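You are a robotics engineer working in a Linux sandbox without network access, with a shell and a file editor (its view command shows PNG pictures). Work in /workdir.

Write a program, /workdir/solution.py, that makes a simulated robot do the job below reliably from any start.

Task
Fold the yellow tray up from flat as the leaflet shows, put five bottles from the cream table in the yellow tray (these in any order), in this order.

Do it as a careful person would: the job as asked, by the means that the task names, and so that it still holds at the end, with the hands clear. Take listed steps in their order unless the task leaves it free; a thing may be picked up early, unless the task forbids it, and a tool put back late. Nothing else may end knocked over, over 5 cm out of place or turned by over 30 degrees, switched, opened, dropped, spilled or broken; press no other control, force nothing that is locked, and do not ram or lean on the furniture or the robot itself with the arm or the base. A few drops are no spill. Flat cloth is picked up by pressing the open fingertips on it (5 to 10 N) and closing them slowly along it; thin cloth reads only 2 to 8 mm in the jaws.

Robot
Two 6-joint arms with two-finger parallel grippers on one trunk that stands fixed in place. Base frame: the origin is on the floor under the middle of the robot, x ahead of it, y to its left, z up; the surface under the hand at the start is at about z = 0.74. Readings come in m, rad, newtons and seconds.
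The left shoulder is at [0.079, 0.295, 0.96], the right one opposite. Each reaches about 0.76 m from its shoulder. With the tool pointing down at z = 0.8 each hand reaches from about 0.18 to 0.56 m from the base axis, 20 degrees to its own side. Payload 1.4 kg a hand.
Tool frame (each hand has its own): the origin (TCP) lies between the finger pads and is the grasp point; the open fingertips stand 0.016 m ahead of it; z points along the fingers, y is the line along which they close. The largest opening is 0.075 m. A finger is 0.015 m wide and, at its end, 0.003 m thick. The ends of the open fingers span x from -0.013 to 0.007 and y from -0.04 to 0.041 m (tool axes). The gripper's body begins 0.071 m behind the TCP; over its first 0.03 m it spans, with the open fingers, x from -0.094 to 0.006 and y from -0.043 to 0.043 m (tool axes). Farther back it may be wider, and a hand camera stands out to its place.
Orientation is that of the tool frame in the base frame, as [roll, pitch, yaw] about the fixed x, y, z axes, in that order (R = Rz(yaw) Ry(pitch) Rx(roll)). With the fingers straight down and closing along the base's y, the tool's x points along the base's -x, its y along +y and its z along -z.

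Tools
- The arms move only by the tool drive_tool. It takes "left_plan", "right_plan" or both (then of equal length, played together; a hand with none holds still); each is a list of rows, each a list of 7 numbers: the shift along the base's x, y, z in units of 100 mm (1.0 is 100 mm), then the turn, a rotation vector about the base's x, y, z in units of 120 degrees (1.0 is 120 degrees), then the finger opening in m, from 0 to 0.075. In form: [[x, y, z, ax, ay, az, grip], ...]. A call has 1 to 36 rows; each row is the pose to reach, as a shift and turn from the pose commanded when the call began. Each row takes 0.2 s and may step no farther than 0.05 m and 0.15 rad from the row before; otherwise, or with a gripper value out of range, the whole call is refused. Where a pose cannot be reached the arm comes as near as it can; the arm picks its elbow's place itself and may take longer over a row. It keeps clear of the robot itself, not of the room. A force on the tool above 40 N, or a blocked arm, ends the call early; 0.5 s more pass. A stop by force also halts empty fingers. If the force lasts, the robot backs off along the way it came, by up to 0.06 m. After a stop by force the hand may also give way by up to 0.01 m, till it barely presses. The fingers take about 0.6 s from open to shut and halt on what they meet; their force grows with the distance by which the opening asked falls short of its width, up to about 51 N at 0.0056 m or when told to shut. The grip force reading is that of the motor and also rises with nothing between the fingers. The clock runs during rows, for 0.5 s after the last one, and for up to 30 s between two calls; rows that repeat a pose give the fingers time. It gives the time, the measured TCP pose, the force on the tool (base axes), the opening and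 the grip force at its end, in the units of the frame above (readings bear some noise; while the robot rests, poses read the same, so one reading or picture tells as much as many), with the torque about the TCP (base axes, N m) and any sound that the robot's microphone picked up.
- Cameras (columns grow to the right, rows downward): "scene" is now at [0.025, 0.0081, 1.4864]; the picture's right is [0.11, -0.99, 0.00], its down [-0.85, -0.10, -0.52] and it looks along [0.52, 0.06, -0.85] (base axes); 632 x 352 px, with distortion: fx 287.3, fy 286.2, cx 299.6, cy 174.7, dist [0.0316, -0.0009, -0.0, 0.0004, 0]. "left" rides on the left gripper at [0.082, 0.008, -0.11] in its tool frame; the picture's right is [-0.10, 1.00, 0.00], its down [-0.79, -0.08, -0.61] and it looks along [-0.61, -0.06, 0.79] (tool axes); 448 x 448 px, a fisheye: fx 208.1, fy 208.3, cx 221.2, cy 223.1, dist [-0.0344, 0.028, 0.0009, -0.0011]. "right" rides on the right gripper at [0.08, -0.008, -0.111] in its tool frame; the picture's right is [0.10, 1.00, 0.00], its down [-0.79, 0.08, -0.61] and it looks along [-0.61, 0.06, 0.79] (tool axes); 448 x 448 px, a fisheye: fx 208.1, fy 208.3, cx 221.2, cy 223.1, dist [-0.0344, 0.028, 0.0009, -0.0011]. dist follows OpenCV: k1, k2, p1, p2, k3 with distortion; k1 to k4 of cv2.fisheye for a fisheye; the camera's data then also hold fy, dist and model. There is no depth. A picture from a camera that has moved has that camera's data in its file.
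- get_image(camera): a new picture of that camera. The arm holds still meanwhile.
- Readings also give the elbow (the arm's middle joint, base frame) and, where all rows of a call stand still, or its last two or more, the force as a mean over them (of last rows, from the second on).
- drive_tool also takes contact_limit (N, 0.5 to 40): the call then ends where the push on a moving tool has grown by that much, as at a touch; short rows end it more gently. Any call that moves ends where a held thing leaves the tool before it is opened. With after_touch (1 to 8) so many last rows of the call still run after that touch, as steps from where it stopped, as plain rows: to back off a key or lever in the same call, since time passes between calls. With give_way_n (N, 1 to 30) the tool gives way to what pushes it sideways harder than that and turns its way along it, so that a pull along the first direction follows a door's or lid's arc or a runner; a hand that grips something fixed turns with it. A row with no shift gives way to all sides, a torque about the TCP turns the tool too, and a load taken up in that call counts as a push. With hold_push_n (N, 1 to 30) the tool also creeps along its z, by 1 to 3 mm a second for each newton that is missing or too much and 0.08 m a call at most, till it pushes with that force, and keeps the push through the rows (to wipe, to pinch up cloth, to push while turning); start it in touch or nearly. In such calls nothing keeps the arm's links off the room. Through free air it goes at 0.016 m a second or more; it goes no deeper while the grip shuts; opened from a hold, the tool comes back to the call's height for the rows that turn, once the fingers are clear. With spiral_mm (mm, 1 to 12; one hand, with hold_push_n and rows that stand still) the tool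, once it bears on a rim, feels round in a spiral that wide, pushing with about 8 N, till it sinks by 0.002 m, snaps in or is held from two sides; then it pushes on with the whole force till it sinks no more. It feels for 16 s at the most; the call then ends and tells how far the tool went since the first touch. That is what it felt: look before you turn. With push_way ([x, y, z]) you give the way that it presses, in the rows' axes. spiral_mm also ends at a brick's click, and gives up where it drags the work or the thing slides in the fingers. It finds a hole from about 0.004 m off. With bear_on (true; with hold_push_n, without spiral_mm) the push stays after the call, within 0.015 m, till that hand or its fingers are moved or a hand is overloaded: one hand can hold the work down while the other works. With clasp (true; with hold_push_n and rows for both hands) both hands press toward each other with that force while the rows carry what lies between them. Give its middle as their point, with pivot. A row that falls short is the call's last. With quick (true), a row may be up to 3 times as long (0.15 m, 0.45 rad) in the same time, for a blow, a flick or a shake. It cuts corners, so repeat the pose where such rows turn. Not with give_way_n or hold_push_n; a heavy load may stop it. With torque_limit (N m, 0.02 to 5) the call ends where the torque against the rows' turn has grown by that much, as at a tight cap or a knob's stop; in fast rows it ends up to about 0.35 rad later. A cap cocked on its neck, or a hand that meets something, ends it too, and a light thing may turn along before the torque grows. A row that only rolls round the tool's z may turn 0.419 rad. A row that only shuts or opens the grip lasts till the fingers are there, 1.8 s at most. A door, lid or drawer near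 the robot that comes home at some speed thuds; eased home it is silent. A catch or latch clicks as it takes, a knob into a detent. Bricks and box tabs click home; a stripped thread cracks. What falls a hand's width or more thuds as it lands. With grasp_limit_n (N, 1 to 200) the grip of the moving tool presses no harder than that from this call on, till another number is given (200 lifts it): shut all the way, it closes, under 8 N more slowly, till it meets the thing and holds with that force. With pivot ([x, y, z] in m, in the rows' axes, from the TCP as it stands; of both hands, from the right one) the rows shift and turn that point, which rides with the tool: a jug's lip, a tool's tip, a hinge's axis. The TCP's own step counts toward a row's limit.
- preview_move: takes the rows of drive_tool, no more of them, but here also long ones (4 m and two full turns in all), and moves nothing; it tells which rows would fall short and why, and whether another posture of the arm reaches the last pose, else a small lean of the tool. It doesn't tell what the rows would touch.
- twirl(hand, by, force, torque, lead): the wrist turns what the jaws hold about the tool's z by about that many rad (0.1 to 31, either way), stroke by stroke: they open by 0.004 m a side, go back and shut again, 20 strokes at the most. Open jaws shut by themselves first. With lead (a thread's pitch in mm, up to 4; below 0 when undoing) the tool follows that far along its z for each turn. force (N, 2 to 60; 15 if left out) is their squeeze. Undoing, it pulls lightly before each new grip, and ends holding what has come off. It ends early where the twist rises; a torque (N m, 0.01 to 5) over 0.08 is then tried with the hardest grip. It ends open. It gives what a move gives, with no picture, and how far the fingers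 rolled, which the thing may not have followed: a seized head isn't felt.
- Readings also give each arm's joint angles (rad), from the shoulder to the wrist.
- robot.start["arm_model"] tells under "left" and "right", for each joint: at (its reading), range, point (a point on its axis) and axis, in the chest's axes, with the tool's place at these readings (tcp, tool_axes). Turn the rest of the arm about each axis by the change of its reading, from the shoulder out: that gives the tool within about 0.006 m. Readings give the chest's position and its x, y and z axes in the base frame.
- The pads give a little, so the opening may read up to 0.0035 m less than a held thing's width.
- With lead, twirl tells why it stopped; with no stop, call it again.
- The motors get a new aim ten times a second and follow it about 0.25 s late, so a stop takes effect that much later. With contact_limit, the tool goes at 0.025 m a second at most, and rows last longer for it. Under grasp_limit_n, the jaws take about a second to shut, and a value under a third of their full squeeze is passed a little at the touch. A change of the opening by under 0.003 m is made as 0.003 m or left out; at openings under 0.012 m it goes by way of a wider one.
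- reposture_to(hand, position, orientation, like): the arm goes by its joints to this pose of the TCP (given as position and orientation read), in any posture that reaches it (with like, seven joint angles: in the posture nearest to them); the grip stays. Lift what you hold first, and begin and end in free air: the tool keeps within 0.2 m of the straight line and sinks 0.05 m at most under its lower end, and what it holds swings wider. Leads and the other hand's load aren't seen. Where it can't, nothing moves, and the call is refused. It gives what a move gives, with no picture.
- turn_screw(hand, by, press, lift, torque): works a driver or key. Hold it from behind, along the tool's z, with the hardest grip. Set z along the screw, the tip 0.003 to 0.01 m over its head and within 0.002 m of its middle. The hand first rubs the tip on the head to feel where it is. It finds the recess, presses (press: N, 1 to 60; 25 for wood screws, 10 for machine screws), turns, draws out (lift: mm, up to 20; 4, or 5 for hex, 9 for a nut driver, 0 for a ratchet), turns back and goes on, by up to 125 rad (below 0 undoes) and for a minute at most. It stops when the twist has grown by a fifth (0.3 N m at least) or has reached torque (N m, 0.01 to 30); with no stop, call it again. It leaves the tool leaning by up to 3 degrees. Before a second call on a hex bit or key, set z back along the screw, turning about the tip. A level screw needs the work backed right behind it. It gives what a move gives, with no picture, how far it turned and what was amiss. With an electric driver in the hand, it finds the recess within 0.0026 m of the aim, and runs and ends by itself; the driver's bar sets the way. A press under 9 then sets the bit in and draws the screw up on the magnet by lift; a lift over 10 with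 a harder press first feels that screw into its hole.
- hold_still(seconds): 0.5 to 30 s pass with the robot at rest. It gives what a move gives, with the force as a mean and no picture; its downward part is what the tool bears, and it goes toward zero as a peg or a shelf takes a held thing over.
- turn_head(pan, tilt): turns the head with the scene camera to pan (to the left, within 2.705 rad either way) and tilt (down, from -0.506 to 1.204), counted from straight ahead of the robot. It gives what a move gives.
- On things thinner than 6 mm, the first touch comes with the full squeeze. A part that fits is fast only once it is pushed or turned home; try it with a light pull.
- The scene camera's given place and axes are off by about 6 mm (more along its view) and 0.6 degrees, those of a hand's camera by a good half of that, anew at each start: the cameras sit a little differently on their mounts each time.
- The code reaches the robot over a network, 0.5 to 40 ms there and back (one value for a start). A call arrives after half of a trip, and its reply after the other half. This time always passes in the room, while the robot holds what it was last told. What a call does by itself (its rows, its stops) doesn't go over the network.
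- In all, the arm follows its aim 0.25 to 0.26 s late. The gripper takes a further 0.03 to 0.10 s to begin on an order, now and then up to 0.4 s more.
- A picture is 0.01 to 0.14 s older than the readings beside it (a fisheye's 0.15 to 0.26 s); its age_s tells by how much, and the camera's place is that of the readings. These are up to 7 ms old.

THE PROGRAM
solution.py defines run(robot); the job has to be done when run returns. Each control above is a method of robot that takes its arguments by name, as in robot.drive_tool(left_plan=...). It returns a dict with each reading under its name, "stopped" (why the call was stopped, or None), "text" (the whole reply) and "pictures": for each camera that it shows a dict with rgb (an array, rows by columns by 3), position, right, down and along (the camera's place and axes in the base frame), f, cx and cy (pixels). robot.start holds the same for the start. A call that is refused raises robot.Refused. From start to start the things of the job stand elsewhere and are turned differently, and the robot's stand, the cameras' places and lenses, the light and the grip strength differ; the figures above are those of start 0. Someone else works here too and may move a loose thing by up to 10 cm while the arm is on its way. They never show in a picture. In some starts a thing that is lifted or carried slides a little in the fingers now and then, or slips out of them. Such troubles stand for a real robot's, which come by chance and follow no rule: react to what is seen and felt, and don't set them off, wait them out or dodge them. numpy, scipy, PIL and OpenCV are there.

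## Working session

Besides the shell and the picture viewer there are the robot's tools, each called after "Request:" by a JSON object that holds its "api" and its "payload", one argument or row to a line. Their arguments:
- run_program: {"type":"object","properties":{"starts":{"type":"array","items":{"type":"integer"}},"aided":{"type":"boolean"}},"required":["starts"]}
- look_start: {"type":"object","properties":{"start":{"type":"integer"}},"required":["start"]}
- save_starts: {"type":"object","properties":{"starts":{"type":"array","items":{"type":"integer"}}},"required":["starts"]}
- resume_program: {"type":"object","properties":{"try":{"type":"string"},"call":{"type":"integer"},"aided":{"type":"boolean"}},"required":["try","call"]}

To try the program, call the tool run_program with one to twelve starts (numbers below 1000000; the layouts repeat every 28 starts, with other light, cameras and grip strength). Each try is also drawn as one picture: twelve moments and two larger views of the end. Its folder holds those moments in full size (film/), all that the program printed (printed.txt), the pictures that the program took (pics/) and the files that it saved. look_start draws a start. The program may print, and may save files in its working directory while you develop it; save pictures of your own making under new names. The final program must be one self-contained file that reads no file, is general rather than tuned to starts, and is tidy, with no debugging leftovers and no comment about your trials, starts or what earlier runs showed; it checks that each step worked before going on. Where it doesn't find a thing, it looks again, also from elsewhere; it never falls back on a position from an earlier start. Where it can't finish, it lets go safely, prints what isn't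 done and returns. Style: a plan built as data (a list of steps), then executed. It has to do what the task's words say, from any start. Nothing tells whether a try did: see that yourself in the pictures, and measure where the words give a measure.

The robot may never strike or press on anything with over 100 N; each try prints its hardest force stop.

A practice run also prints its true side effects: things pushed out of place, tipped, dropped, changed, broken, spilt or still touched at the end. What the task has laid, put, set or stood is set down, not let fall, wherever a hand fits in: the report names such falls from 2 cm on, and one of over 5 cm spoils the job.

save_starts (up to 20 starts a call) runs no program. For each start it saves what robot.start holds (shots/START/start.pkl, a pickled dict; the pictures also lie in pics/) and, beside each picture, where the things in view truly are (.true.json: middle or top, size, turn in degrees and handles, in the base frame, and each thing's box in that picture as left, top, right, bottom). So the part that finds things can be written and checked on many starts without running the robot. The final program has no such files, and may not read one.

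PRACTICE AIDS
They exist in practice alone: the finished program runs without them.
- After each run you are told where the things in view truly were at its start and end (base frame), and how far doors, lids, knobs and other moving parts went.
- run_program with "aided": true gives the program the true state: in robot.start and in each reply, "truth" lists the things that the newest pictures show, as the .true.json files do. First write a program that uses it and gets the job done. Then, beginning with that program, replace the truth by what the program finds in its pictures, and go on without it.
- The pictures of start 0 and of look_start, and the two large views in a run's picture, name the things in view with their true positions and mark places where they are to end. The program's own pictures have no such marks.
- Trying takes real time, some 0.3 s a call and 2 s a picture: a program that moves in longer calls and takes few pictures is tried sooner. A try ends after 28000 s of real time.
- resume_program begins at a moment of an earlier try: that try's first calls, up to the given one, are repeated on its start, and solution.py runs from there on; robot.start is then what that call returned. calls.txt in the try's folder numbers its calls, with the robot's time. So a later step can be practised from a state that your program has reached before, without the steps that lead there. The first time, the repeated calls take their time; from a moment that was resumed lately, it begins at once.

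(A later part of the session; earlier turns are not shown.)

```bash
cd /workdir && cat src/e_tray.py src/f_sight.py
```

```text
# ---------------------------------------------------------------- the tray's pattern
# Tray frame: origin under the floor's middle, x across (away from the robot), y along (to the left).
# s = -1 or 1 names the near or far long wall, e = -1 or 1 the right or left end.

CARD = .003
HALF_WIDTH, HALF_LENGTH = .069, .113        # the floor, to its creases
WALL, EAR_ROOT, EAR, OUTER, TOP, INNER = .0483, .110, .066, .0485, .0065, .047
FLAP = OUTER + TOP + INNER


def pattern():
    """Each panel's parent, hinge point, hinge axis and outline in the flat blank."""
    w, n, z = HALF_WIDTH, HALF_LENGTH, CARD / 2
    ridge, lip = n + OUTER, n + OUTER + TOP
    panels = {'floor': (None, None, None, A([(w, -n), (w, n), (-w, n), (-w, -n)]))}
    for s in (1, -1):
        outline = A([(w, -.1115), (w + WALL, -.1115), (w + WALL, .1115), (w, .1115)])
        panels['wall', s] = 'floor', A([s * w, 0, z]), -s * Y, outline * [s, 1]
        for e in (1, -1):
            outline = A([(.1155, .110), (.113, .150), (.0997, .176), (.0765, .176), (.0727, .172), (.0727, .110)])
            panels['ear', s, e] = ('wall', s), A([0, e * EAR_ROOT, z]), e * X, outline * [s, e]
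    for e in (1, -1):
        for name, parent, y0, y1, x0, x1 in (('outer', 'floor', n, ridge, .0705, .0705),
                                             ('top', ('outer', e), ridge, lip, .067, .067),
                                             ('inner', ('top', e), lip, lip + INNER, .0667, .0638)):
            panels[name, e] = parent, A([0, e * y0, z]), e * X, A([(x0, y0), (x1, y1), (-x1, y1), (-x0, y0)]) * [1, e]
    return panels


def hangs_on(name, hinge):
    return name == hinge or (name != 'floor' and hangs_on(PANELS[name][0], hinge))


PANELS = pattern()
NAMES = list(PANELS)
HINGES = NAMES[1:]
MOVES = {hinge: A([hangs_on(name, hinge) for name in NAMES]) for hinge in HINGES}
BOUNDS = A([[[*outline.min(0), 0], [*outline.max(0), CARD]] for *_, outline in PANELS.values()])


def rim():
    """Points along the cut edges, creases and slots: place, outward direction, panel, whether cut."""
    cut = {'wall': (1,), 'ear': (0, 1, 2, 4), 'outer': (0, 2), 'top': (), 'inner': (0, 1, 2)}
    bent = {'wall': (3,), 'ear': (5,), 'outer': (1, 3), 'top': (1, 3), 'inner': (3,)}
    rows = []
    for index, name in enumerate(HINGES, 1):
        outline = PANELS[name][3]
        for edge in cut[name[0]] + bent[name[0]]:
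            a, b = outline[edge], outline[(edge + 1) % len(outline)]
            out = unit([b[1] - a[1], a[0] - b[0]])
            out *= np.sign(out @ (a - outline.mean(0)))
            count = max(2, round(np.linalg.norm(b - a) / .007))
            for f in (np.arange(count) + .7) / (count + .4):
                p = a + (b - a) * f
                on_tab = name[0] == 'inner' and edge == 1 and .021 < abs(p[0]) < .052
                if not on_tab:
                    rows.append(([*p, 0], [*out, 0], index, edge in cut[name[0]]))
    for s, e, x in itertools.product((1, -1), (1, -1), (.027, .036, .046)):
        rows.append(([s * x, e * .1045, 0], e * Y, 0, True))
    return [A(column) for column in zip(*rows)]


RIM = rim()


class Tray:
    """Where the tray is and how far each crease is folded (degrees)."""

    def __init__(self, centre, yaw, angles=None):
        self.centre, self.yaw = A(centre, float), yaw
        self.angles = {**dict.fromkeys(HINGES, 0.), **(angles or {})}

    @property
    def T(self):
        return about(UP, self.yaw)

    def folded(self, angles):
        return Tray(self.centre, self.yaw, {**self.angles, **angles})

    def at(self, p):
        return self.centre + A(p, float) @ self.T.T

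    def local(self, p):
        return (p - self.centre) @ self.T

    def place(self, ways):
        """Waypoints given in the tray frame, in the base frame."""
        T = self.T
        return [way.but(p=self.centre + T @ way.p, R=T @ way.R, force=T @ way.force) for way in ways]

    def frames(self):
        """Axes and origins of all panels in the base frame."""
        out = {'floor': (self.T, self.centre)}
        for name in HINGES:
            parent, point, axis, _ = PANELS[name]
            (R, t), bend = out[parent], about(axis, self.angles[name])
            out[name] = R @ bend, t + R @ (point - bend @ point)
        return A([R for R, _ in out.values()]), A([t for _, t in out.values()])

    def outlines(self):
        """Each panel's corners in the base frame."""
        return [np.c_[outline, np.full(len(outline), CARD / 2)] @ R.T + t
                for (*_, outline), R, t in zip(PANELS.values(), *self.frames())]

    def distances(self, points):
        """From each point to each panel."""
        R, t = self.frames()
        return box_distance(np.einsum('...pi,pij->...pj', points[..., None, :] - t, R), BOUNDS[:, 0], BOUNDS[:, 1])


def cast(frames, eye, rays):
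    """Distance along each ray to the first panel that it meets."""
    nearest = np.full(len(rays), np.inf)
    for (*_, outline), R, t in zip(PANELS.values(), *frames):
        o, d = (eye - t) @ R, rays @ R
        reach = (CARD * (o[2] > CARD / 2) - o[2]) / np.where(abs(d[:, 2]) < 1e-9, 1e-9, d[:, 2])
        rel = (o[:2] + d[:, :2] * reach[:, None])[:, None] - outline
        edge = np.roll(outline, -1, 0) - outline
        turns = edge[:, 0] * rel[..., 1] - edge[:, 1] * rel[..., 0]
        hit = (reach > 0) & ((turns >= 0).all(1) | (turns <= 0).all(1))
        nearest[hit] = np.minimum(nearest, reach)[hit]
    return nearest


# ---------------------------------------------------------------- seeing the tray

class Edges:
    """The rim points that a camera should see, and the nearest edge of the card across each in its picture."""

    def __init__(self, camera, frames, radius, panels=None):
        keep = slice(None) if panels is None else panels[RIM[2]]
        points, out, panel, cut = (column[keep] for column in RIM)
        R, t, eye = frames[0][panel], frames[1][panel], camera.p
        normal, out = R[:, :, 2], (R @ out[..., None])[..., 0]
        points = (R @ (points + np.outer(dot(eye - t, normal) > CARD / 2, CARD * UP))[..., None])[..., 0] + t
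        distance, ray, inside = np.linalg.norm(points - eye, axis=1), unit(points - eye), points - out * .002 - eye
        behind, before = np.split(cast(frames, eye, unit(np.r_[points + out * .003 - eye, inside])), 2)
        outline, face = np.isinf(behind), -dot(ray, out) * CARD / distance * camera.f[0]
        pixels = camera.project(points)
        seen = ((before > np.linalg.norm(inside, axis=1) - .002) & (abs(dot(ray, normal)) > .15)
                & (outline | (cut & (face > 1.5)) | (panel == 0)) & (sample(camera.hidden, pixels, 1, 0) == 0))
        self.points, self.panel, self.cut, self.outline, pixels, out, normal = (
            column[seen] for column in (points, panel, cut, outline, pixels, out, normal))
        slopes = (camera.project(self.points[:, None] + 1e-4 * np.eye(3)) - pixels[:, None]) / 1e-4
        along = unit((np.cross(normal, out)[:, None] @ slopes)[:, 0] + 1e-9)
        across = along[:, ::-1] * [1, -1]
        across *= np.sign(dot(across, (out[:, None] @ slopes)[:, 0]))[:, None]
        self.slope = (slopes @ across[..., None])[..., 0]
        steps = np.arange(-radius - 3, radius + 3.01, .5)
        line = pixels[:, None] + across[:, None] * steps[:, None]
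        value = sum(sample(camera.yellow, line + along[:, None] * k) for k in (-1.5, 0, 1.5)) / 3
        card, hidden = sample(camera.card, line), sample(camera.hidden, line, 1, 0)
        drop, where, row = value[:, :-4] - value[:, 4:], steps[2:-2], np.arange(len(pixels))
        share = drop / (value[:, :-4] + 25) * card[:, :-4] * (1 - hidden[:, 4:])
        best = np.argmax((np.minimum(share, .3 + .2 * share) * (1 - .3 * abs(where) / radius))[:, 4:-4], 1) + 4
        near = best[:, None] + np.arange(-3, 4)
        weight = np.maximum(drop[row[:, None], near] - .4 * drop[row, best][:, None], 0)
        self.off = dot(weight, where[near]) / (weight.sum(1) + 1e-6)
        bare = card[row, np.minimum(best + 8, len(steps) - 1)] < .7
        self.found = (share[row, best] > .15) & (bare | ~self.outline)
        self.pixels, self.across = pixels, across
        self.missing = ((card + hidden)[:, :len(steps) // 2].max(1) < .5)
        self.surplus = self.outline & (card[:, len(steps) // 2:].min(1) > .7)

    def score(self):
        """How well the picture bears the rim out."""
        return (self.found * np.where(self.outline, 1, .6) * np.where(self.cut, 1, .4)).sum() - 2 * self.missing.sum() - self.surplus.sum()


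def track(tray, cameras, free=(), radii=(12, 8, 6, 4, 3, 3)):
    """Shift the tray, bend the free creases and nudge the cameras until the rim lies on the pictures' edges.

    Gives, for each camera, how many rim points it should see and how many agree."""
    first = 3 + len(free)
    doubt = np.r_[.01, .01, .05, [.2] * len(free), np.concatenate([camera.doubt for camera in cameras])]
    total = np.zeros(len(doubt))
    for radius in radii:
        frames, rows, offs, trust = tray.frames(), [], [], []
        edges = [Edges(camera, frames, radius * (1 if camera.fisheye else .6)) for camera in cameras]
        for k, (camera, edge) in enumerate(zip(cameras, edges)):
            p, g, panel = edge.points[edge.found], edge.slope[edge.found], edge.panel[edge.found]
            J = np.zeros((len(p), len(doubt)))
            J[:, :3] = np.c_[g[:, :2], np.cross(p - tray.centre, g)[:, 2]]
            for i, hinge in enumerate(free, 3):
                (_, point, axis, _), (R, t) = PANELS[hinge], (part[NAMES.index(hinge)] for part in frames)
                J[:, i] = np.cross(p - R @ point - t, g) @ R @ axis * MOVES[hinge][panel]
            J[:, first + 6 * k:][:, :6] = -np.c_[g, np.cross(p - camera.p, g)]
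            rows.append(J)
            offs.append(edge.off[edge.found])
            trust.append((np.where(edge.cut, 1, .15) * np.where(edge.outline, 1, .4))[edge.found])
        J, off, trust, step = np.concatenate(rows), np.concatenate(offs), np.concatenate(trust), 0 * total
        for spread in radius * A([.8, .5, .3, .2]):
            weight = trust / (spread ** 2 + (off - J @ step) ** 2) * .5
            step = np.linalg.solve(J.T * weight @ J + np.diag(doubt ** -2.), J.T * weight @ off - total / doubt ** 2)
        total += step
        tray.centre, tray.yaw = tray.centre + [*step[:2], 0], tray.yaw + math.degrees(step[2])
        for hinge, bend in zip(free, step[3:]):
            tray.angles[hinge] += math.degrees(bend)
        for camera, nudge in zip(cameras, step[first:].reshape(-1, 6)):
            camera.p, camera.R = camera.p + nudge[:3], turn(nudge[3:]) @ camera.R
    return A([(len(edge.off), (edge.found & (abs(edge.off) < 1.5)).sum()) for edge in edges])


def guess(tray, cameras, shapes):
    """Take on whichever of the shapes (sets of crease angles) the pictures bear out best."""
    panels = np.any([MOVES[hinge] for hinge in shapes[0]], 0)
    scores = [sum(Edges(camera, frames, 3 if camera.fisheye else 1.5, panels).score() for camera in cameras)
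              for frames in (tray.folded(shape).frames() for shape in shapes)]
    tray.angles.update(shapes[np.argmax(np.convolve(scores, [.3, 1, .3], 'same'))])


class Map:
    """A grid over the table's plane, rows along x and columns along y."""

    def __init__(self, low, high, z, cell):
        self.low, self.cell = A(low, float), cell
        self.x, self.y = (np.arange(a, b, cell) for a, b in zip(low, high))
        self.points = np.stack(np.broadcast_arrays(self.x[:, None], self.y, z), -1)

    def draw(self, polygons):
        image = np.zeros(self.points.shape[:2], np.uint8)
        for corners in polygons:
            cv2.fillConvexPoly(image, np.round((corners[:, :2] - self.low) / self.cell * 16).astype(np.int32)[:, ::-1], 1, shift=4)
        return image


def locate(tray, camera, yaws):
    """Search the whole table for the tray, in the shape that it is thought to have."""
    z, cell, half = tray.centre[2], .004, .28
    table, patch = Map([-.1, -.6], [1.1, .8], z, cell), Map(tray.centre[:2] - half, tray.centre[:2] + half, z, cell)
    pixels = camera.project(table.points)
    card = ((2 * sample(camera.card, pixels) - 1) * (1 - sample(camera.hidden, pixels, 1, 0))).astype(np.float32)
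    matches = []
    for yaw in yaws:
        shadow = patch.draw([camera.p + (corners - camera.p) * (z - camera.p[2]) / (corners[:, 2:] - camera.p[2])
                             for corners in Tray(tray.centre, yaw, tray.angles).outlines()])
        template = 2 * shadow.astype(np.float32) - cv2.dilate(shadow, np.ones((9, 9), np.uint8))
        _, score, _, (column, row) = cv2.minMaxLoc(cv2.matchTemplate(card, template, cv2.TM_CCORR))
        matches.append((score / abs(template).sum(), yaw, table.points[row, column] + [half, half, 0]))
    score, tray.yaw, tray.centre = max(matches, key=lambda match: match[0])
    return score


def mount_shift(arm, cameras):
    """How far a hand camera sits from its given place, by where it shows the open fingertips; None if it does not."""
    tips = A([[.0083, y - .0007, .0119] for y in (-.0385, .0385)])
    shifts, (p, R) = [], arm.mount
    for camera in cameras:
        pixels = [fingertip_pixel(camera, near) for near in camera.project(tips, p, R)]
        if all(pixel is not None for pixel in pixels):
            fit = least_squares(lambda x: (camera.project(tips, p + x, R) - pixels).ravel(), np.zeros(3))
            if abs(fit.fun).max() < 1:
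                shifts.append(fit.x)
    return np.median(shifts, 0) if shifts else None


def calibrate(views, blank):
    """Fit the arms' joint offsets and play and their cameras' mounts to their views of the blank, and give its place.

    For each arm, views lists cameras, each with the tray as it was fitted to that camera alone."""
    data = [(arm, mount_shift(arm, [camera for camera, _ in pairs]),
             *map(A, zip(*[(camera.read, camera.heading, seen.local(camera.p), seen.T.T @ camera.R) for camera, seen in pairs])))
            for arm, pairs in views.items()]

    def placed(x):
        return Tray(blank.centre + [*x[:2], 0], blank.yaw + math.degrees(x[2]))

    def misfit(x):
        tray, errors = placed(x), [x[:3] / [.01, .01, .015]]
        for (arm, shift, read, heading, p_seen, R_seen), own in zip(data, x[3:].reshape(-1, 18)):
            p, R = arm.chain.fk(read + own[:6] - own[6:12] * heading)[:2]
            place, axes = arm.mounted(own[12:15], own[15:])
            errors += [(p + R @ place - tray.at(p_seen)).ravel() / .0015,
                       rotvec(R @ axes @ np.swapaxes(tray.T @ R_seen, 1, 2)).ravel() / .006,
                       own[:6] / [.015, .015, .02, .04, .04, .04], (own[6:12] - .005) / .004, own[15:] / .004,
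                       own[12:15] / .003 if shift is None else (own[12:15] - shift) / .0002]
        return np.concatenate(errors)

    start = np.concatenate([np.zeros(3)] + [np.r_[arm.offset, arm.play, arm.mount_shift, arm.mount_turn] for arm in views])
    fit = least_squares(misfit, start, loss='soft_l1', x_scale=.01)
    x = fit.x
    DEV['fit'] = fit.fun, [d[1] is not None for d in data]
    for arm, own in zip(views, x[3:].reshape(-1, 18)):
        arm.goal = arm.goal + own[:6] - arm.offset
        arm.offset, arm.play, arm.mount_shift, arm.mount_turn = own[:6], np.maximum(own[6:12], 0), own[12:15], own[15:]
    return placed(x)
```

```bash
cd /workdir && cat src/g_room.py src/i_job.py dev/z1.py dev/h.py dev/tail.py mk3.sh out.sh outs.sh dev/u.py
```

```text
# ---------------------------------------------------------------- the bottles

RADIUS, HEIGHT = .019, .076
# Marks on a bottle: height, sideways offset, radius, and the weights of label colour and of yellow there.
MARKS = A([(h, w, RADIUS, 1, 0) for h in (.004, .021, .028) for w in (-.014, 0, .014)]
          + [(h, w, RADIUS, 0, .7) for h in (.043, .052) for w in (-.015, 0, .015)]
          + [(HEIGHT, w, 0, -1, -1) for w in (-.007, 0, .007)]
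          + [(h, w, 0, -.7, 0) for h in (.004, .025) for w in (-.024, .024)]
          + [(.047, w, 0, 0, -.3) for w in (-.024, .024)]
          + [(-.007, w, RADIUS, -.7, 0) for w in (-.008, .008)])


class Bottle:
    def __init__(self, foot, axis=UP):
        self.foot, self.axis = A(foot, float), A(axis, float)

    @property
    def middle(self):
        return self.foot + self.axis * HEIGHT / 2

    @property
    def standing(self):
        return self.axis[2] > .5

    def distance(self, points):
        along = (points - self.foot) @ self.axis
        out = np.linalg.norm(points - self.foot - along[..., None] * self.axis, axis=-1)
        return np.hypot(np.maximum(out - RADIUS, 0), np.maximum(np.maximum(along - HEIGHT, -along), 0))


def likeness(cameras, tray, feet, axes):
    """How much the pictures look as if a bottle were at each of these places (1 is a full match)."""
    total, seen = 0, 0
    for camera in cameras:
        side = unit(np.cross(axes, camera.p - feet))
        height, offset, radius = MARKS.T[:3, :, None]
        points = (feet[:, None] + axes[:, None] * height + side[:, None] * offset
                  + np.cross(side, axes)[:, None] * np.sqrt(np.maximum(radius ** 2 - offset ** 2, 0)))
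        pixels = camera.project(points)
        line = feet + axes * .02 - camera.p
        covered = cast(tray.frames(), camera.p, unit(line)) < np.linalg.norm(line, axis=1) - RADIUS
        shown = (1 - sample(camera.hidden, pixels, 1, 0)) * ~covered[:, None]
        total = total + (shown * sample(camera.label, pixels)) @ MARKS[:, 3] + (shown * sample(camera.card, pixels)) @ MARKS[:, 4]
        seen = seen + shown @ np.maximum(MARKS[:, 3:], 0).sum(1)
    return total / np.maximum(seen, np.maximum(MARKS[:, 3:], 0).sum())


def refine(bottle, cameras, tray, spans=(.012, .003)):
    """Move a bottle to where it fits the pictures best, and tell how well."""
    for span in spans:
        shifts = A(list(itertools.product(*[np.linspace(-span, span, 9)] * 2, [0] if bottle.standing else span * A([-900, -450, 0, 450, 900]))))
        axes = Rotation.from_rotvec(np.radians(shifts[:, 2:]) * UP).apply(bottle.axis)
        middles = bottle.middle + shifts * [1, 1, 0]
        scores = likeness(cameras, tray, middles - axes * HEIGHT / 2, axes)
        weight = np.maximum(scores - scores.max() + .04, 0)
        bottle.axis = unit(weight @ axes)
        bottle.foot = weight @ middles / weight.sum() - bottle.axis * HEIGHT / 2
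    return scores.max()


# ---------------------------------------------------------------- the room

FINGERS = 2 * len(FINGER)
BACK = np.r_[np.tile(.016 - FINGER[:, 2], 2), np.full(len(RADII) - FINGERS, .1)]    # how far behind the fingertips
BULK = RADII + np.interp(BACK, [0, .03, .1], [0, .002, .008])


class Room:
    """The table's edges, the leaflet and the bottles, as the cameras show them."""

    def __init__(self, tray):
        """Until it is surveyed, the room is taken to be as tight as the blank allows."""
        x, y, self.z = tray.centre
        self.near, self.left, self.right, self.bottles = x - .1, max(y + .34, .39), y - .34, []
        self.leaflet = np.eye(2), A([x + .14, y - .3, 0]), A([x + .4, y + .3, self.z + .28])

    def gaps(self, spheres, radii=BULK):
        """From each sphere to the robot's stand, the wall, the counter and the leaflet."""
        axes, low, high = self.leaflet
        turned = np.concatenate([spheres[..., :2] @ axes, spheres[..., 2:]], -1)
        return np.min([box_distance(spheres, [-1, -1, 0], [.165, 1, .93]), self.left - spheres[..., 1],
                       box_distance(spheres, [self.near + .02, -2, 0], [2, self.right - .03, self.z + .13]),
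                       box_distance(turned, low, high)], 0) - radii

    def find_edges(self, cameras, tray):
        grid = Map(tray.centre[:2] - [.35, .6], tray.centre[:2] + [.2, .6], self.z, .004)
        lights, (x, y, _) = [], tray.centre
        for camera in cameras:
            pixels = camera.project(grid.points)
            useless = (sample(camera.arms, pixels, 1, 0) > 0) | (grown(sample(camera.card, pixels) > .5, 2) > 0)
            lights.append(np.where(useless, np.nan, np.log(sample(camera.light, pixels) + 10)))
        self.near = self.edge(lights[0][::-1, abs(grid.y - y) < .3], grid.x[::-1], x - .08)
        band = (grid.x > self.near + .01) & (grid.x < self.near + .25)
        self.left = self.edge(lights[1][band].T, grid.y, y + .25)
        self.right = self.edge(lights[0][band].T[::-1], grid.y[::-1], y - .25)

    @staticmethod
    def edge(light, places, begin):
        """The first place from begin on where most of a band of the table turns dark."""
        drop = np.ma.masked_invalid(light[:-4] - light[4:])
        drop = np.ma.median(drop, axis=1).filled(0) * (drop.count(axis=1) >= 5)
        for i in range(np.argmin(abs(places - begin)), len(drop) - 4):
            if drop[i] > .12:
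                return places[i + 2 + np.argmax(drop[i:i + 4])]
        raise Trouble('an edge of the table was not found')

    def find_leaflet(self, camera, tray):
        """The leaflet's foot is the strongest straight line a little short of its yellow drawings."""
        grid = Map([tray.centre[0] + .1, self.right], [tray.centre[0] + .55, self.left + .1], self.z, .004)
        drawn = (sample(camera.card, camera.project(grid.points)) > .3) & (grown(grid.draw(tray.outlines()), 4) == 0)
        for bottle in self.bottles:
            drawn &= bottle.distance(camera.p + (grid.points - camera.p) * (1 - .05 / (camera.p[2] - self.z))) > .02
        points = grid.points[cv2.morphologyEx(drawn.astype(np.uint8), cv2.MORPH_OPEN, np.ones((3, 3), np.uint8)) > 0]
        if len(points) < 200:
            raise Trouble('the leaflet was not found')
        lines = []
        for yaw in range(-36, 37, 2):
            axes = about(UP, yaw)
            local = points @ axes
            front = np.percentile(local[:, 0], 1)
            strip = Map([front - .1, -.13], [front - .004, .13], self.z, .003)
            places = (strip.points + Y * local[local[:, 0] < front + .1, 1].mean()) @ axes.T
            pixels = camera.project(places)
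            light = np.log(sample(camera.light, pixels) + 10)
            profile = np.stack([light, 3 * sample(camera.yellow, pixels) / np.exp(light)])
            usable = (grown(sample(camera.card, pixels) > .2, 2) + sample(camera.hidden, pixels, 1, 0)) == 0
            step = abs(np.median((profile[:, 2:] - profile[:, :-2]) * (usable[2:] & usable[:-2]), axis=2)).sum(0)
            lines.append((step.max(), strip.x[1 + np.argmax(step)], axes))
        _, front, axes = max(lines, key=lambda line: line[0])
        eye, local = camera.p @ axes, points @ axes
        upright = eye + (local - eye) * ((front + .03 - eye[0]) / (local[:, 0] - eye[0]))[:, None]
        low, high = np.percentile(upright[:, 1], [1, 99])
        self.leaflet = axes[:2, :2], A([front - .008, low - .025, 0]), A([front + .15, high + .04, self.z + .28])

    def find_bottles(self, cameras, tray):
        grid = Map([self.near, self.right], [self.near + .6, self.left], self.z, .006)
        marked = np.max([sample(camera.label, camera.project(grid.points + .02 * UP)) for camera in cameras], 0) > .6
        places = grid.points[grown(marked, 4) > 0]
        poses = [(places, UP)] + [(places[::2] + UP * RADIUS - axis * HEIGHT / 2, axis)
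                                  for axis in (swing(X, heading, Y) for heading in range(0, 360, 20))]
        feet, axes = np.concatenate([p for p, _ in poses]), np.concatenate([np.broadcast_to(a, p.shape) for p, a in poses])
        scores = likeness(cameras, tray, feet, axes) - .15 * (axes[:, 2] < .5) if len(feet) else np.zeros(0)
        self.bottles = []
        while len(scores) and scores.max() > .3:
            bottle = Bottle(feet[np.argmax(scores)], axes[np.argmax(scores)])
            bottle.score = scores.max()
            refine(bottle, cameras, tray, (.006,))
            self.bottles.append(bottle)
            scores[np.min([bottle.distance(feet + axes * h) for h in (.015, .03, .06)], 0) < .012] = 0


# ---------------------------------------------------------------- looking and getting about

TABLE = .74
HOME = {side: Way([.29, y, 1.01], aimed(0, 25), OPEN) for side, y in zip(SIDES, (.26, -.26))}


class Hands:
    """What is known of the tray and the room, and moves made with that knowledge."""

    def __init__(self, robot):
        self.rig = Rig(robot)
        self.arms = self.rig.arms
        self.rng = np.random.default_rng(1)
        self.tray, self.room, self.surveyed = Tray([.45, .1, TABLE], 0), None, False

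    def free(self, side, spheres, carried=None):
        """The least gap between an arm, in each of some postures, and everything else."""
        gaps = [self.room.gaps(spheres), spheres[..., 2] - TABLE - BULK - (0 if self.surveyed else HEIGHT),
                self.tray.distances(spheres).min(-1) - BULK]
        gaps += [bottle.distance(spheres) - BULK for bottle in self.room.bottles if bottle is not carried]
        return np.minimum(np.min(gaps, (0, -1)), apart(spheres, self.arms[OTHER[side]].spheres()) - .02)

    def travel(self, side, way):
        """Take a hand through free air to a waypoint in the base frame, round whatever is in the way."""
        arm = self.arms[side]
        chain = arm.chain
        if not arm.in_step:
            self.rig.get_in_step(side)
        end, room = chain.ik(way.p - arm.error - way.R @ way.tool, way.R)
        if room < -.05:
            raise Trouble(f'the {side} hand cannot reach that far')

        def raised(q, shift):
            p, R = chain.fk(q)[:2]
            return np.clip(chain.ik(p + shift, R)[0], chain.range[:, 0] + .06, chain.range[:, 1] - .06)

        def route(vias):
            knots = A([arm.goal, *vias, end])
            along = np.r_[0, np.cumsum(np.linalg.norm(np.diff(knots, axis=0) * [1.3, 1.3, 1.3, 1, 1, .7], axis=1) + 1e-6)]
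            count = math.ceil(along[-1] / .07) + 2
            share = np.arange(1, count + 1) / count
            eased = (share - .1 * np.sin(2 * np.pi * share)) * along[-1]
            path = np.stack([np.interp(eased, along, joint) for joint in knots.T], 1)
            grips = arm.grip + (way.grip - arm.grip) * np.clip(2 * share - .5, 0, 1)
            gaps = self.free(side, chain.spheres(np.r_[[arm.goal], path], np.r_[arm.grip, grips]))
            wanted = np.minimum(.02, np.minimum(gaps[0] + .03 * eased, gaps[-1] + .03 * (along[-1] - eased)))
            return (gaps[1:] - wanted).min() - .001 * along[-1], path, grips

        middle, home = (arm.goal + end) / 2, chain.ik(HOME[side].p - HOME[side].R @ TIP, HOME[side].R)[0]
        plans = [[]] + [[raised(arm.goal, UP * a), raised(middle, UP * b), raised(end, UP * c)] for a, b, c in (
            (0, .05, 0), (.04, .08, .04), (.08, .12, .08), (.13, .16, .13))] + [[raised(arm.goal, UP * .06), home, raised(end, UP * .06)]]
        plans += [[raised(q, self.rng.normal(0, .04, 3) + UP * .07) for q in (arm.goal, middle, end)] for _ in range(40)]
        routes = []
        for vias in plans:
            routes.append(route(vias))
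            if routes[-1][0] > -.005:
                break
        _, path, grips = max(routes, key=lambda r: r[0])
        if max(r[0] for r in routes) < -.02:
            raise Trouble(f'no free way for the {side} hand')
        self.rig.drive(side, path, grips, np.zeros((len(path), 6)), np.zeros((len(path), 3)))

    def go_home(self):
        for side, arm in self.arms.items():
            if np.linalg.norm(arm.aim().p - HOME[side].p) > .02 or arm.grip < OPEN:
                self.travel(side, HOME[side])

    def viewpoints(self, side, count):
        """Unlike postures from which a hand's camera sees much of the blank."""
        arm, rng, n = self.arms[side], self.rng, 1500
        tips = self.tray.centre + rng.uniform([-.25, -.25, .095], [.04, .25, .13], (n, 3))
        bearing = np.degrees(np.arctan2(*(tips - arm.chain.points[0]).T[1::-1]))
        R = A([aimed(b + rng.uniform(-50, 50), rng.uniform(0, 35), rng.uniform(-90, 90)) for b in bearing])
        q, room = arm.chain.ik(tips - R @ TIP, R)
        q, R, tips = (column[room > .15] for column in (q, R, tips))
        place, axes = arm.mounted()
        corners = np.concatenate(self.tray.outlines())
        rays = unit((corners - (tips + R @ (place - TIP))[:, None]) @ R @ axes)
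        seen = ((rays[..., 2] > .62) & (rays[..., 1] < .05)).sum(1) * (self.free(side, arm.chain.spheres(q, OPEN)) > .012)
        q, chosen = q[seen >= min(.6 * seen.max(), np.sort(seen)[-30:][0]) + 1e-9], [arm.goal]
        for _ in range(count):
            chosen.append(q[np.argmax(np.linalg.norm((q[:, None] - chosen) * [2, 2, 2, 1, 1, .6], axis=2).min(1))])
        p, R = arm.chain.fk(sorted(chosen[1:], key=lambda q: q[5]))[:2]
        return [Way(tcp + axes @ TIP, axes, OPEN) for tcp, axes in zip(p, R)]

    def calibrate(self):
        blank, views = self.tray, {}
        for side, arm in self.arms.items():
            self.rig.picture(side)
            for way in self.viewpoints(side, 7):
                self.travel(side, way)
                camera, seen = self.rig.picture(side), self.tray.folded({})
                (expected, agreed), = track(seen, [camera], radii=(30, 22, 16, 12, 8, 6, 4, 3, 3, 3))
                print(f'{agreed}/{expected}', end=' ')
                if agreed > max(40, .7 * expected):
                    views.setdefault(arm, []).append((camera, seen))
                    self.tray = calibrate(views, blank)
            if len(views.get(arm, ())) < 4:
                raise Trouble(f'the {side} camera did not make out the blank')
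            print(side, mm(arm.offset), mm(arm.play), mm(arm.mount_shift), 'rms %.2f' % DEV['fit'][0].std(), DEV['fit'][1])
            self.travel(side, HOME[side])
        for arm in views:
            arm.doubt = A([.003] * 3 + [.012] * 3)

def run(robot):
    j=Hands(robot); cam=Camera(robot.start['pictures']['scene'])
    for a in j.arms.values(): cam.hide(a.spheres(),RADII*1.2)
    print(locate(j.tray,cam,range(-88,90,4))); j.room=Room(j.tray); j.go_home()
    cam=j.rig.picture('scene'); print(locate(j.tray,cam,range(-88,90,4)),track(j.tray,[cam])); keep(j,[cam],'first'); j.room=Room(j.tray)
    T=truetray(); print('err',mm(j.tray.centre-T.centre),j.tray.yaw-T.yaw)
    j.calibrate(); print('err',mm(j.tray.centre-T.centre),j.tray.yaw-T.yaw)
    cams=[j.rig.picture(n) for n in('scene','left','right')]; keep(j,cams,'survey'); print(track(j.tray,cams).tolist(),'err',mm(j.tray.centre-T.centre),j.tray.yaw-T.yaw); save('cal',j)

# ===== dev harness
import pickle, io, contextlib, traceback, time
np.set_printoptions(precision=4, suppress=True, linewidth=200)
def mm(x): return np.round(A(x)*1000,1)
class _P(pickle.Pickler):
    def reducer_override(s,o):
        if not isinstance(o,type) and globals().get(type(o).__name__) is type(o) and type(o).__module__==__name__: return (dict,([('__cls__',type(o).__name__),*o.__dict__.items()],))
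        return NotImplemented
def loadobj(f):
    memo={}
    def fix(o):
        if isinstance(o,dict):
            if id(o) in memo: return memo[id(o)]
            d={k:fix(v) for k,v in o.items()}
            if '__cls__' in d: C=globals()[d.pop('__cls__')]; x=C.__new__(C); x.__dict__.update(d); d=x
            memo[id(o)]=d; return d
        if isinstance(o,list): return [fix(v) for v in o]
        if isinstance(o,tuple): return tuple(fix(v) for v in o)
        return o
    raw=pickle.load(open(f,'rb')); return fix(raw)
def dumpobj(o,f):
    with open(f,'wb') as h: _P(h).dump(o)
TN={('wall',1):'front wall',('wall',-1):'back wall'}
for _e,_s in((1,'right'),(-1,'left')): TN.update({('ear',1,_e):_s+' front ear',('ear',-1,_e):_s+' back ear',('outer',_e):_s+' outer wall',('top',_e):_s+' wall top',('inner',_e):_s+' inner wall'})
DEV=dict(calls=0,truth={},bottles=[],pics=0,quiet=False)
class Spy:
    def __init__(s,r): s.r=r; s.start=r.start; s.take(r.start)
    def take(s,r):
        for t in r.get('truth',[]):
            if t['name']!='bottle': DEV['truth'][t['name'].replace('yellow tray','').strip()]=t
        if 'truth' in r: DEV['bottles']=[t for t in r['truth'] if t['name']=='bottle']
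    def __getattr__(s,n):
        f=getattr(s.r,n)
        if not callable(f) or n=='Refused': return f
        def g(**k):
            r=f(**k); DEV['calls']+=1; s.take(r); DEV['time']=r.get('time',DEV.get('time'))
            extra=[l for l in r['text'].split('\n') if not l.startswith(('left_','right_','chest','head','time','left joints','right joints','stops so far'))]
            if extra and n!='get_image': print('   note:',DEV['calls'],[e[:260] for e in extra])
            return r
        return g
def truth(): return {k:DEV['truth'][v]['now'] if v in DEV['truth'] else 0. for k,v in TN.items()}
def truetray():
    t=DEV['truth']['']; return Tray([*t['centre'][:2],.74],t['yaw']%180-90)
def tang(): return ' '.join(k[0][0]+''.join('+' if v>0 else '-' for v in k[1:])+'=%.0f'%v for k,v in truth().items() if abs(v)>.7)
def save(name,job):
    r=job.rig.robot; job.rig.robot=None; dumpobj((job,dict(DEV)),f'ck_{name}.pkl'); job.rig.robot=r; print('CHECKPOINT',name,'call',DEV['calls'])
def load(robot,run,name):
    job,d=loadobj(f'/workdir/runs/{run}/ck_{name}.pkl'); DEV.update(d); job.rig.robot=robot; return job
def slim(cam):
    c=Camera.__new__(Camera); c.__dict__={k:v for k,v in cam.__dict__.items() if k not in('light','yellow','card','label','hidden')}; return c
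def fat(c):
    arms=c.arms; c.read_colours(); c.arms=arms; c.hidden|=arms; return c
def keep(job,cams,name):
    dumpobj(dict(cams=[slim(c) for c in cams],tray=job.tray,room=job.room,truth=truth(),all=DEV['truth'],bottles=DEV['bottles'],arms=job.rig.arms),f'x_{name}.pkl')
_run=run
def run(robot):
    f=io.StringIO(); t0=time.process_time()
    with contextlib.redirect_stdout(f):
        try: _run(Spy(robot))
        except Exception: print(traceback.format_exc()[-1100:])
        print('cpu %.0f s'%(time.process_time()-t0))
    open('out.txt','w').write(f.getvalue())
#!/bin/bash
cd /workdir; cat src/*.py dev/h.py "$@" dev/tail.py > solution.py; cat src/*.py dev/h.py > tmp/L.py; python3 -m py_compile solution.py
#!/bin/bash
d=$(ls -d /workdir/runs/* | sort -V | tail -1); echo $d; cut -c1-${1:-200} $d/out.txt
#!/bin/bash
# outs.sh N width : out.txt of the last N runs
for d in $(ls -d /workdir/runs/* | sort -V | tail -${1:-1}); do echo "== $(basename $d)"; cut -c1-${2:-200} $d/out.txt; done
import sys,pickle,json,glob,os
exec(open('/workdir/tmp/L.py').read())
def lay(n):
    st=pickle.load(open(f'/workdir/shots/{n}/start.pkl','rb')); th={}
    for f in glob.glob(f'/workdir/shots/{n}/pics/*.true.json'):
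        d=json.load(open(f)); d=d if isinstance(d,list) else d['things']
        for t in d: th[(t['name'],tuple(np.round(t['centre'],2)) if t['name']=='bottle' else 0)]=t
    t=th['yellow tray',0]; tray=Tray([*t['centre'][:2],.74],t['yaw']%180-90)
    return st,tray,A([t['centre'] for k,t in th.items() if k[0]=='bottle']),th
def tile(ims,cols,sc=1):
    while len(ims)%cols: ims.append(ims[0]*0)
    im=np.vstack([np.hstack(ims[i:i+cols]) for i in range(0,len(ims),cols)]); cv2.imwrite('/workdir/tmp/m.png',cv2.resize(im,None,fx=sc,fy=sc,interpolation=cv2.INTER_AREA))
def topview(cam,room,tray,b=()):
    m=Map([.15,tray.centre[1]-.47],[.9,tray.centre[1]+.47],.74,.003); px=cam.project(m.points).astype(np.float32)
    im=cv2.remap(cam.rgb,px[...,0],px[...,1],cv2.INTER_LINEAR)[:,:,::-1].copy(); f=lambda p:tuple(int(v) for v in ((A(p[:2])-m.low)/m.cell)[::-1])
    cv2.rectangle(im,f([room.near,room.right]),f([1,room.left]),(255,0,0),1)
    R,lo,hi=room.leaflet; cv2.polylines(im,[A([f(R@A(p)) for p in((lo[0],lo[1]),(lo[0],hi[1]),(hi[0],hi[1]),(hi[0],lo[1]))])],True,(0,0,255),1)
    for p in b: cv2.circle(im,f(p),2,(255,0,255),-1)
    for o in room.bottles: cv2.circle(im,f(o.middle),7,(0,255,0) if o.standing else (0,0,255),1)
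    return im[::-1,::-1].copy()
def get(f):
    d=loadobj(f); d['cams']=[fat(c) for c in d['cams']]; return d
def overlay(cam,tray,r=3,dots=True):
    im=cam.rgb[:,:,::-1].copy(); k=1; o=0
    if not cam.fisheye:
        x0,y0=np.clip(cam.project(tray.centre).astype(int)-100,0,[432,152]); im=cv2.resize(im[y0:y0+200,x0:x0+200],(448,448),interpolation=cv2.INTER_CUBIC); k=448/200; o=A([x0,y0])-.5+.5/k
    e=Edges(cam,tray.frames(),r)
    if dots:
        for p,f,off in zip(e.pixels,e.found,e.off): cv2.circle(im,tuple(((p-o)*k*16).astype(int).tolist()),16,(255,0,0) if f and abs(off)<1.5 else (0,0,255),-1,shift=4)
    return im
class Fake:
    def __init__(s,st): s.start=st
def runs(pat='*'): return sorted(glob.glob(f'/workdir/runs/{pat}'),key=lambda s:(int(os.path.basename(s).split('_')[0]),s))
```

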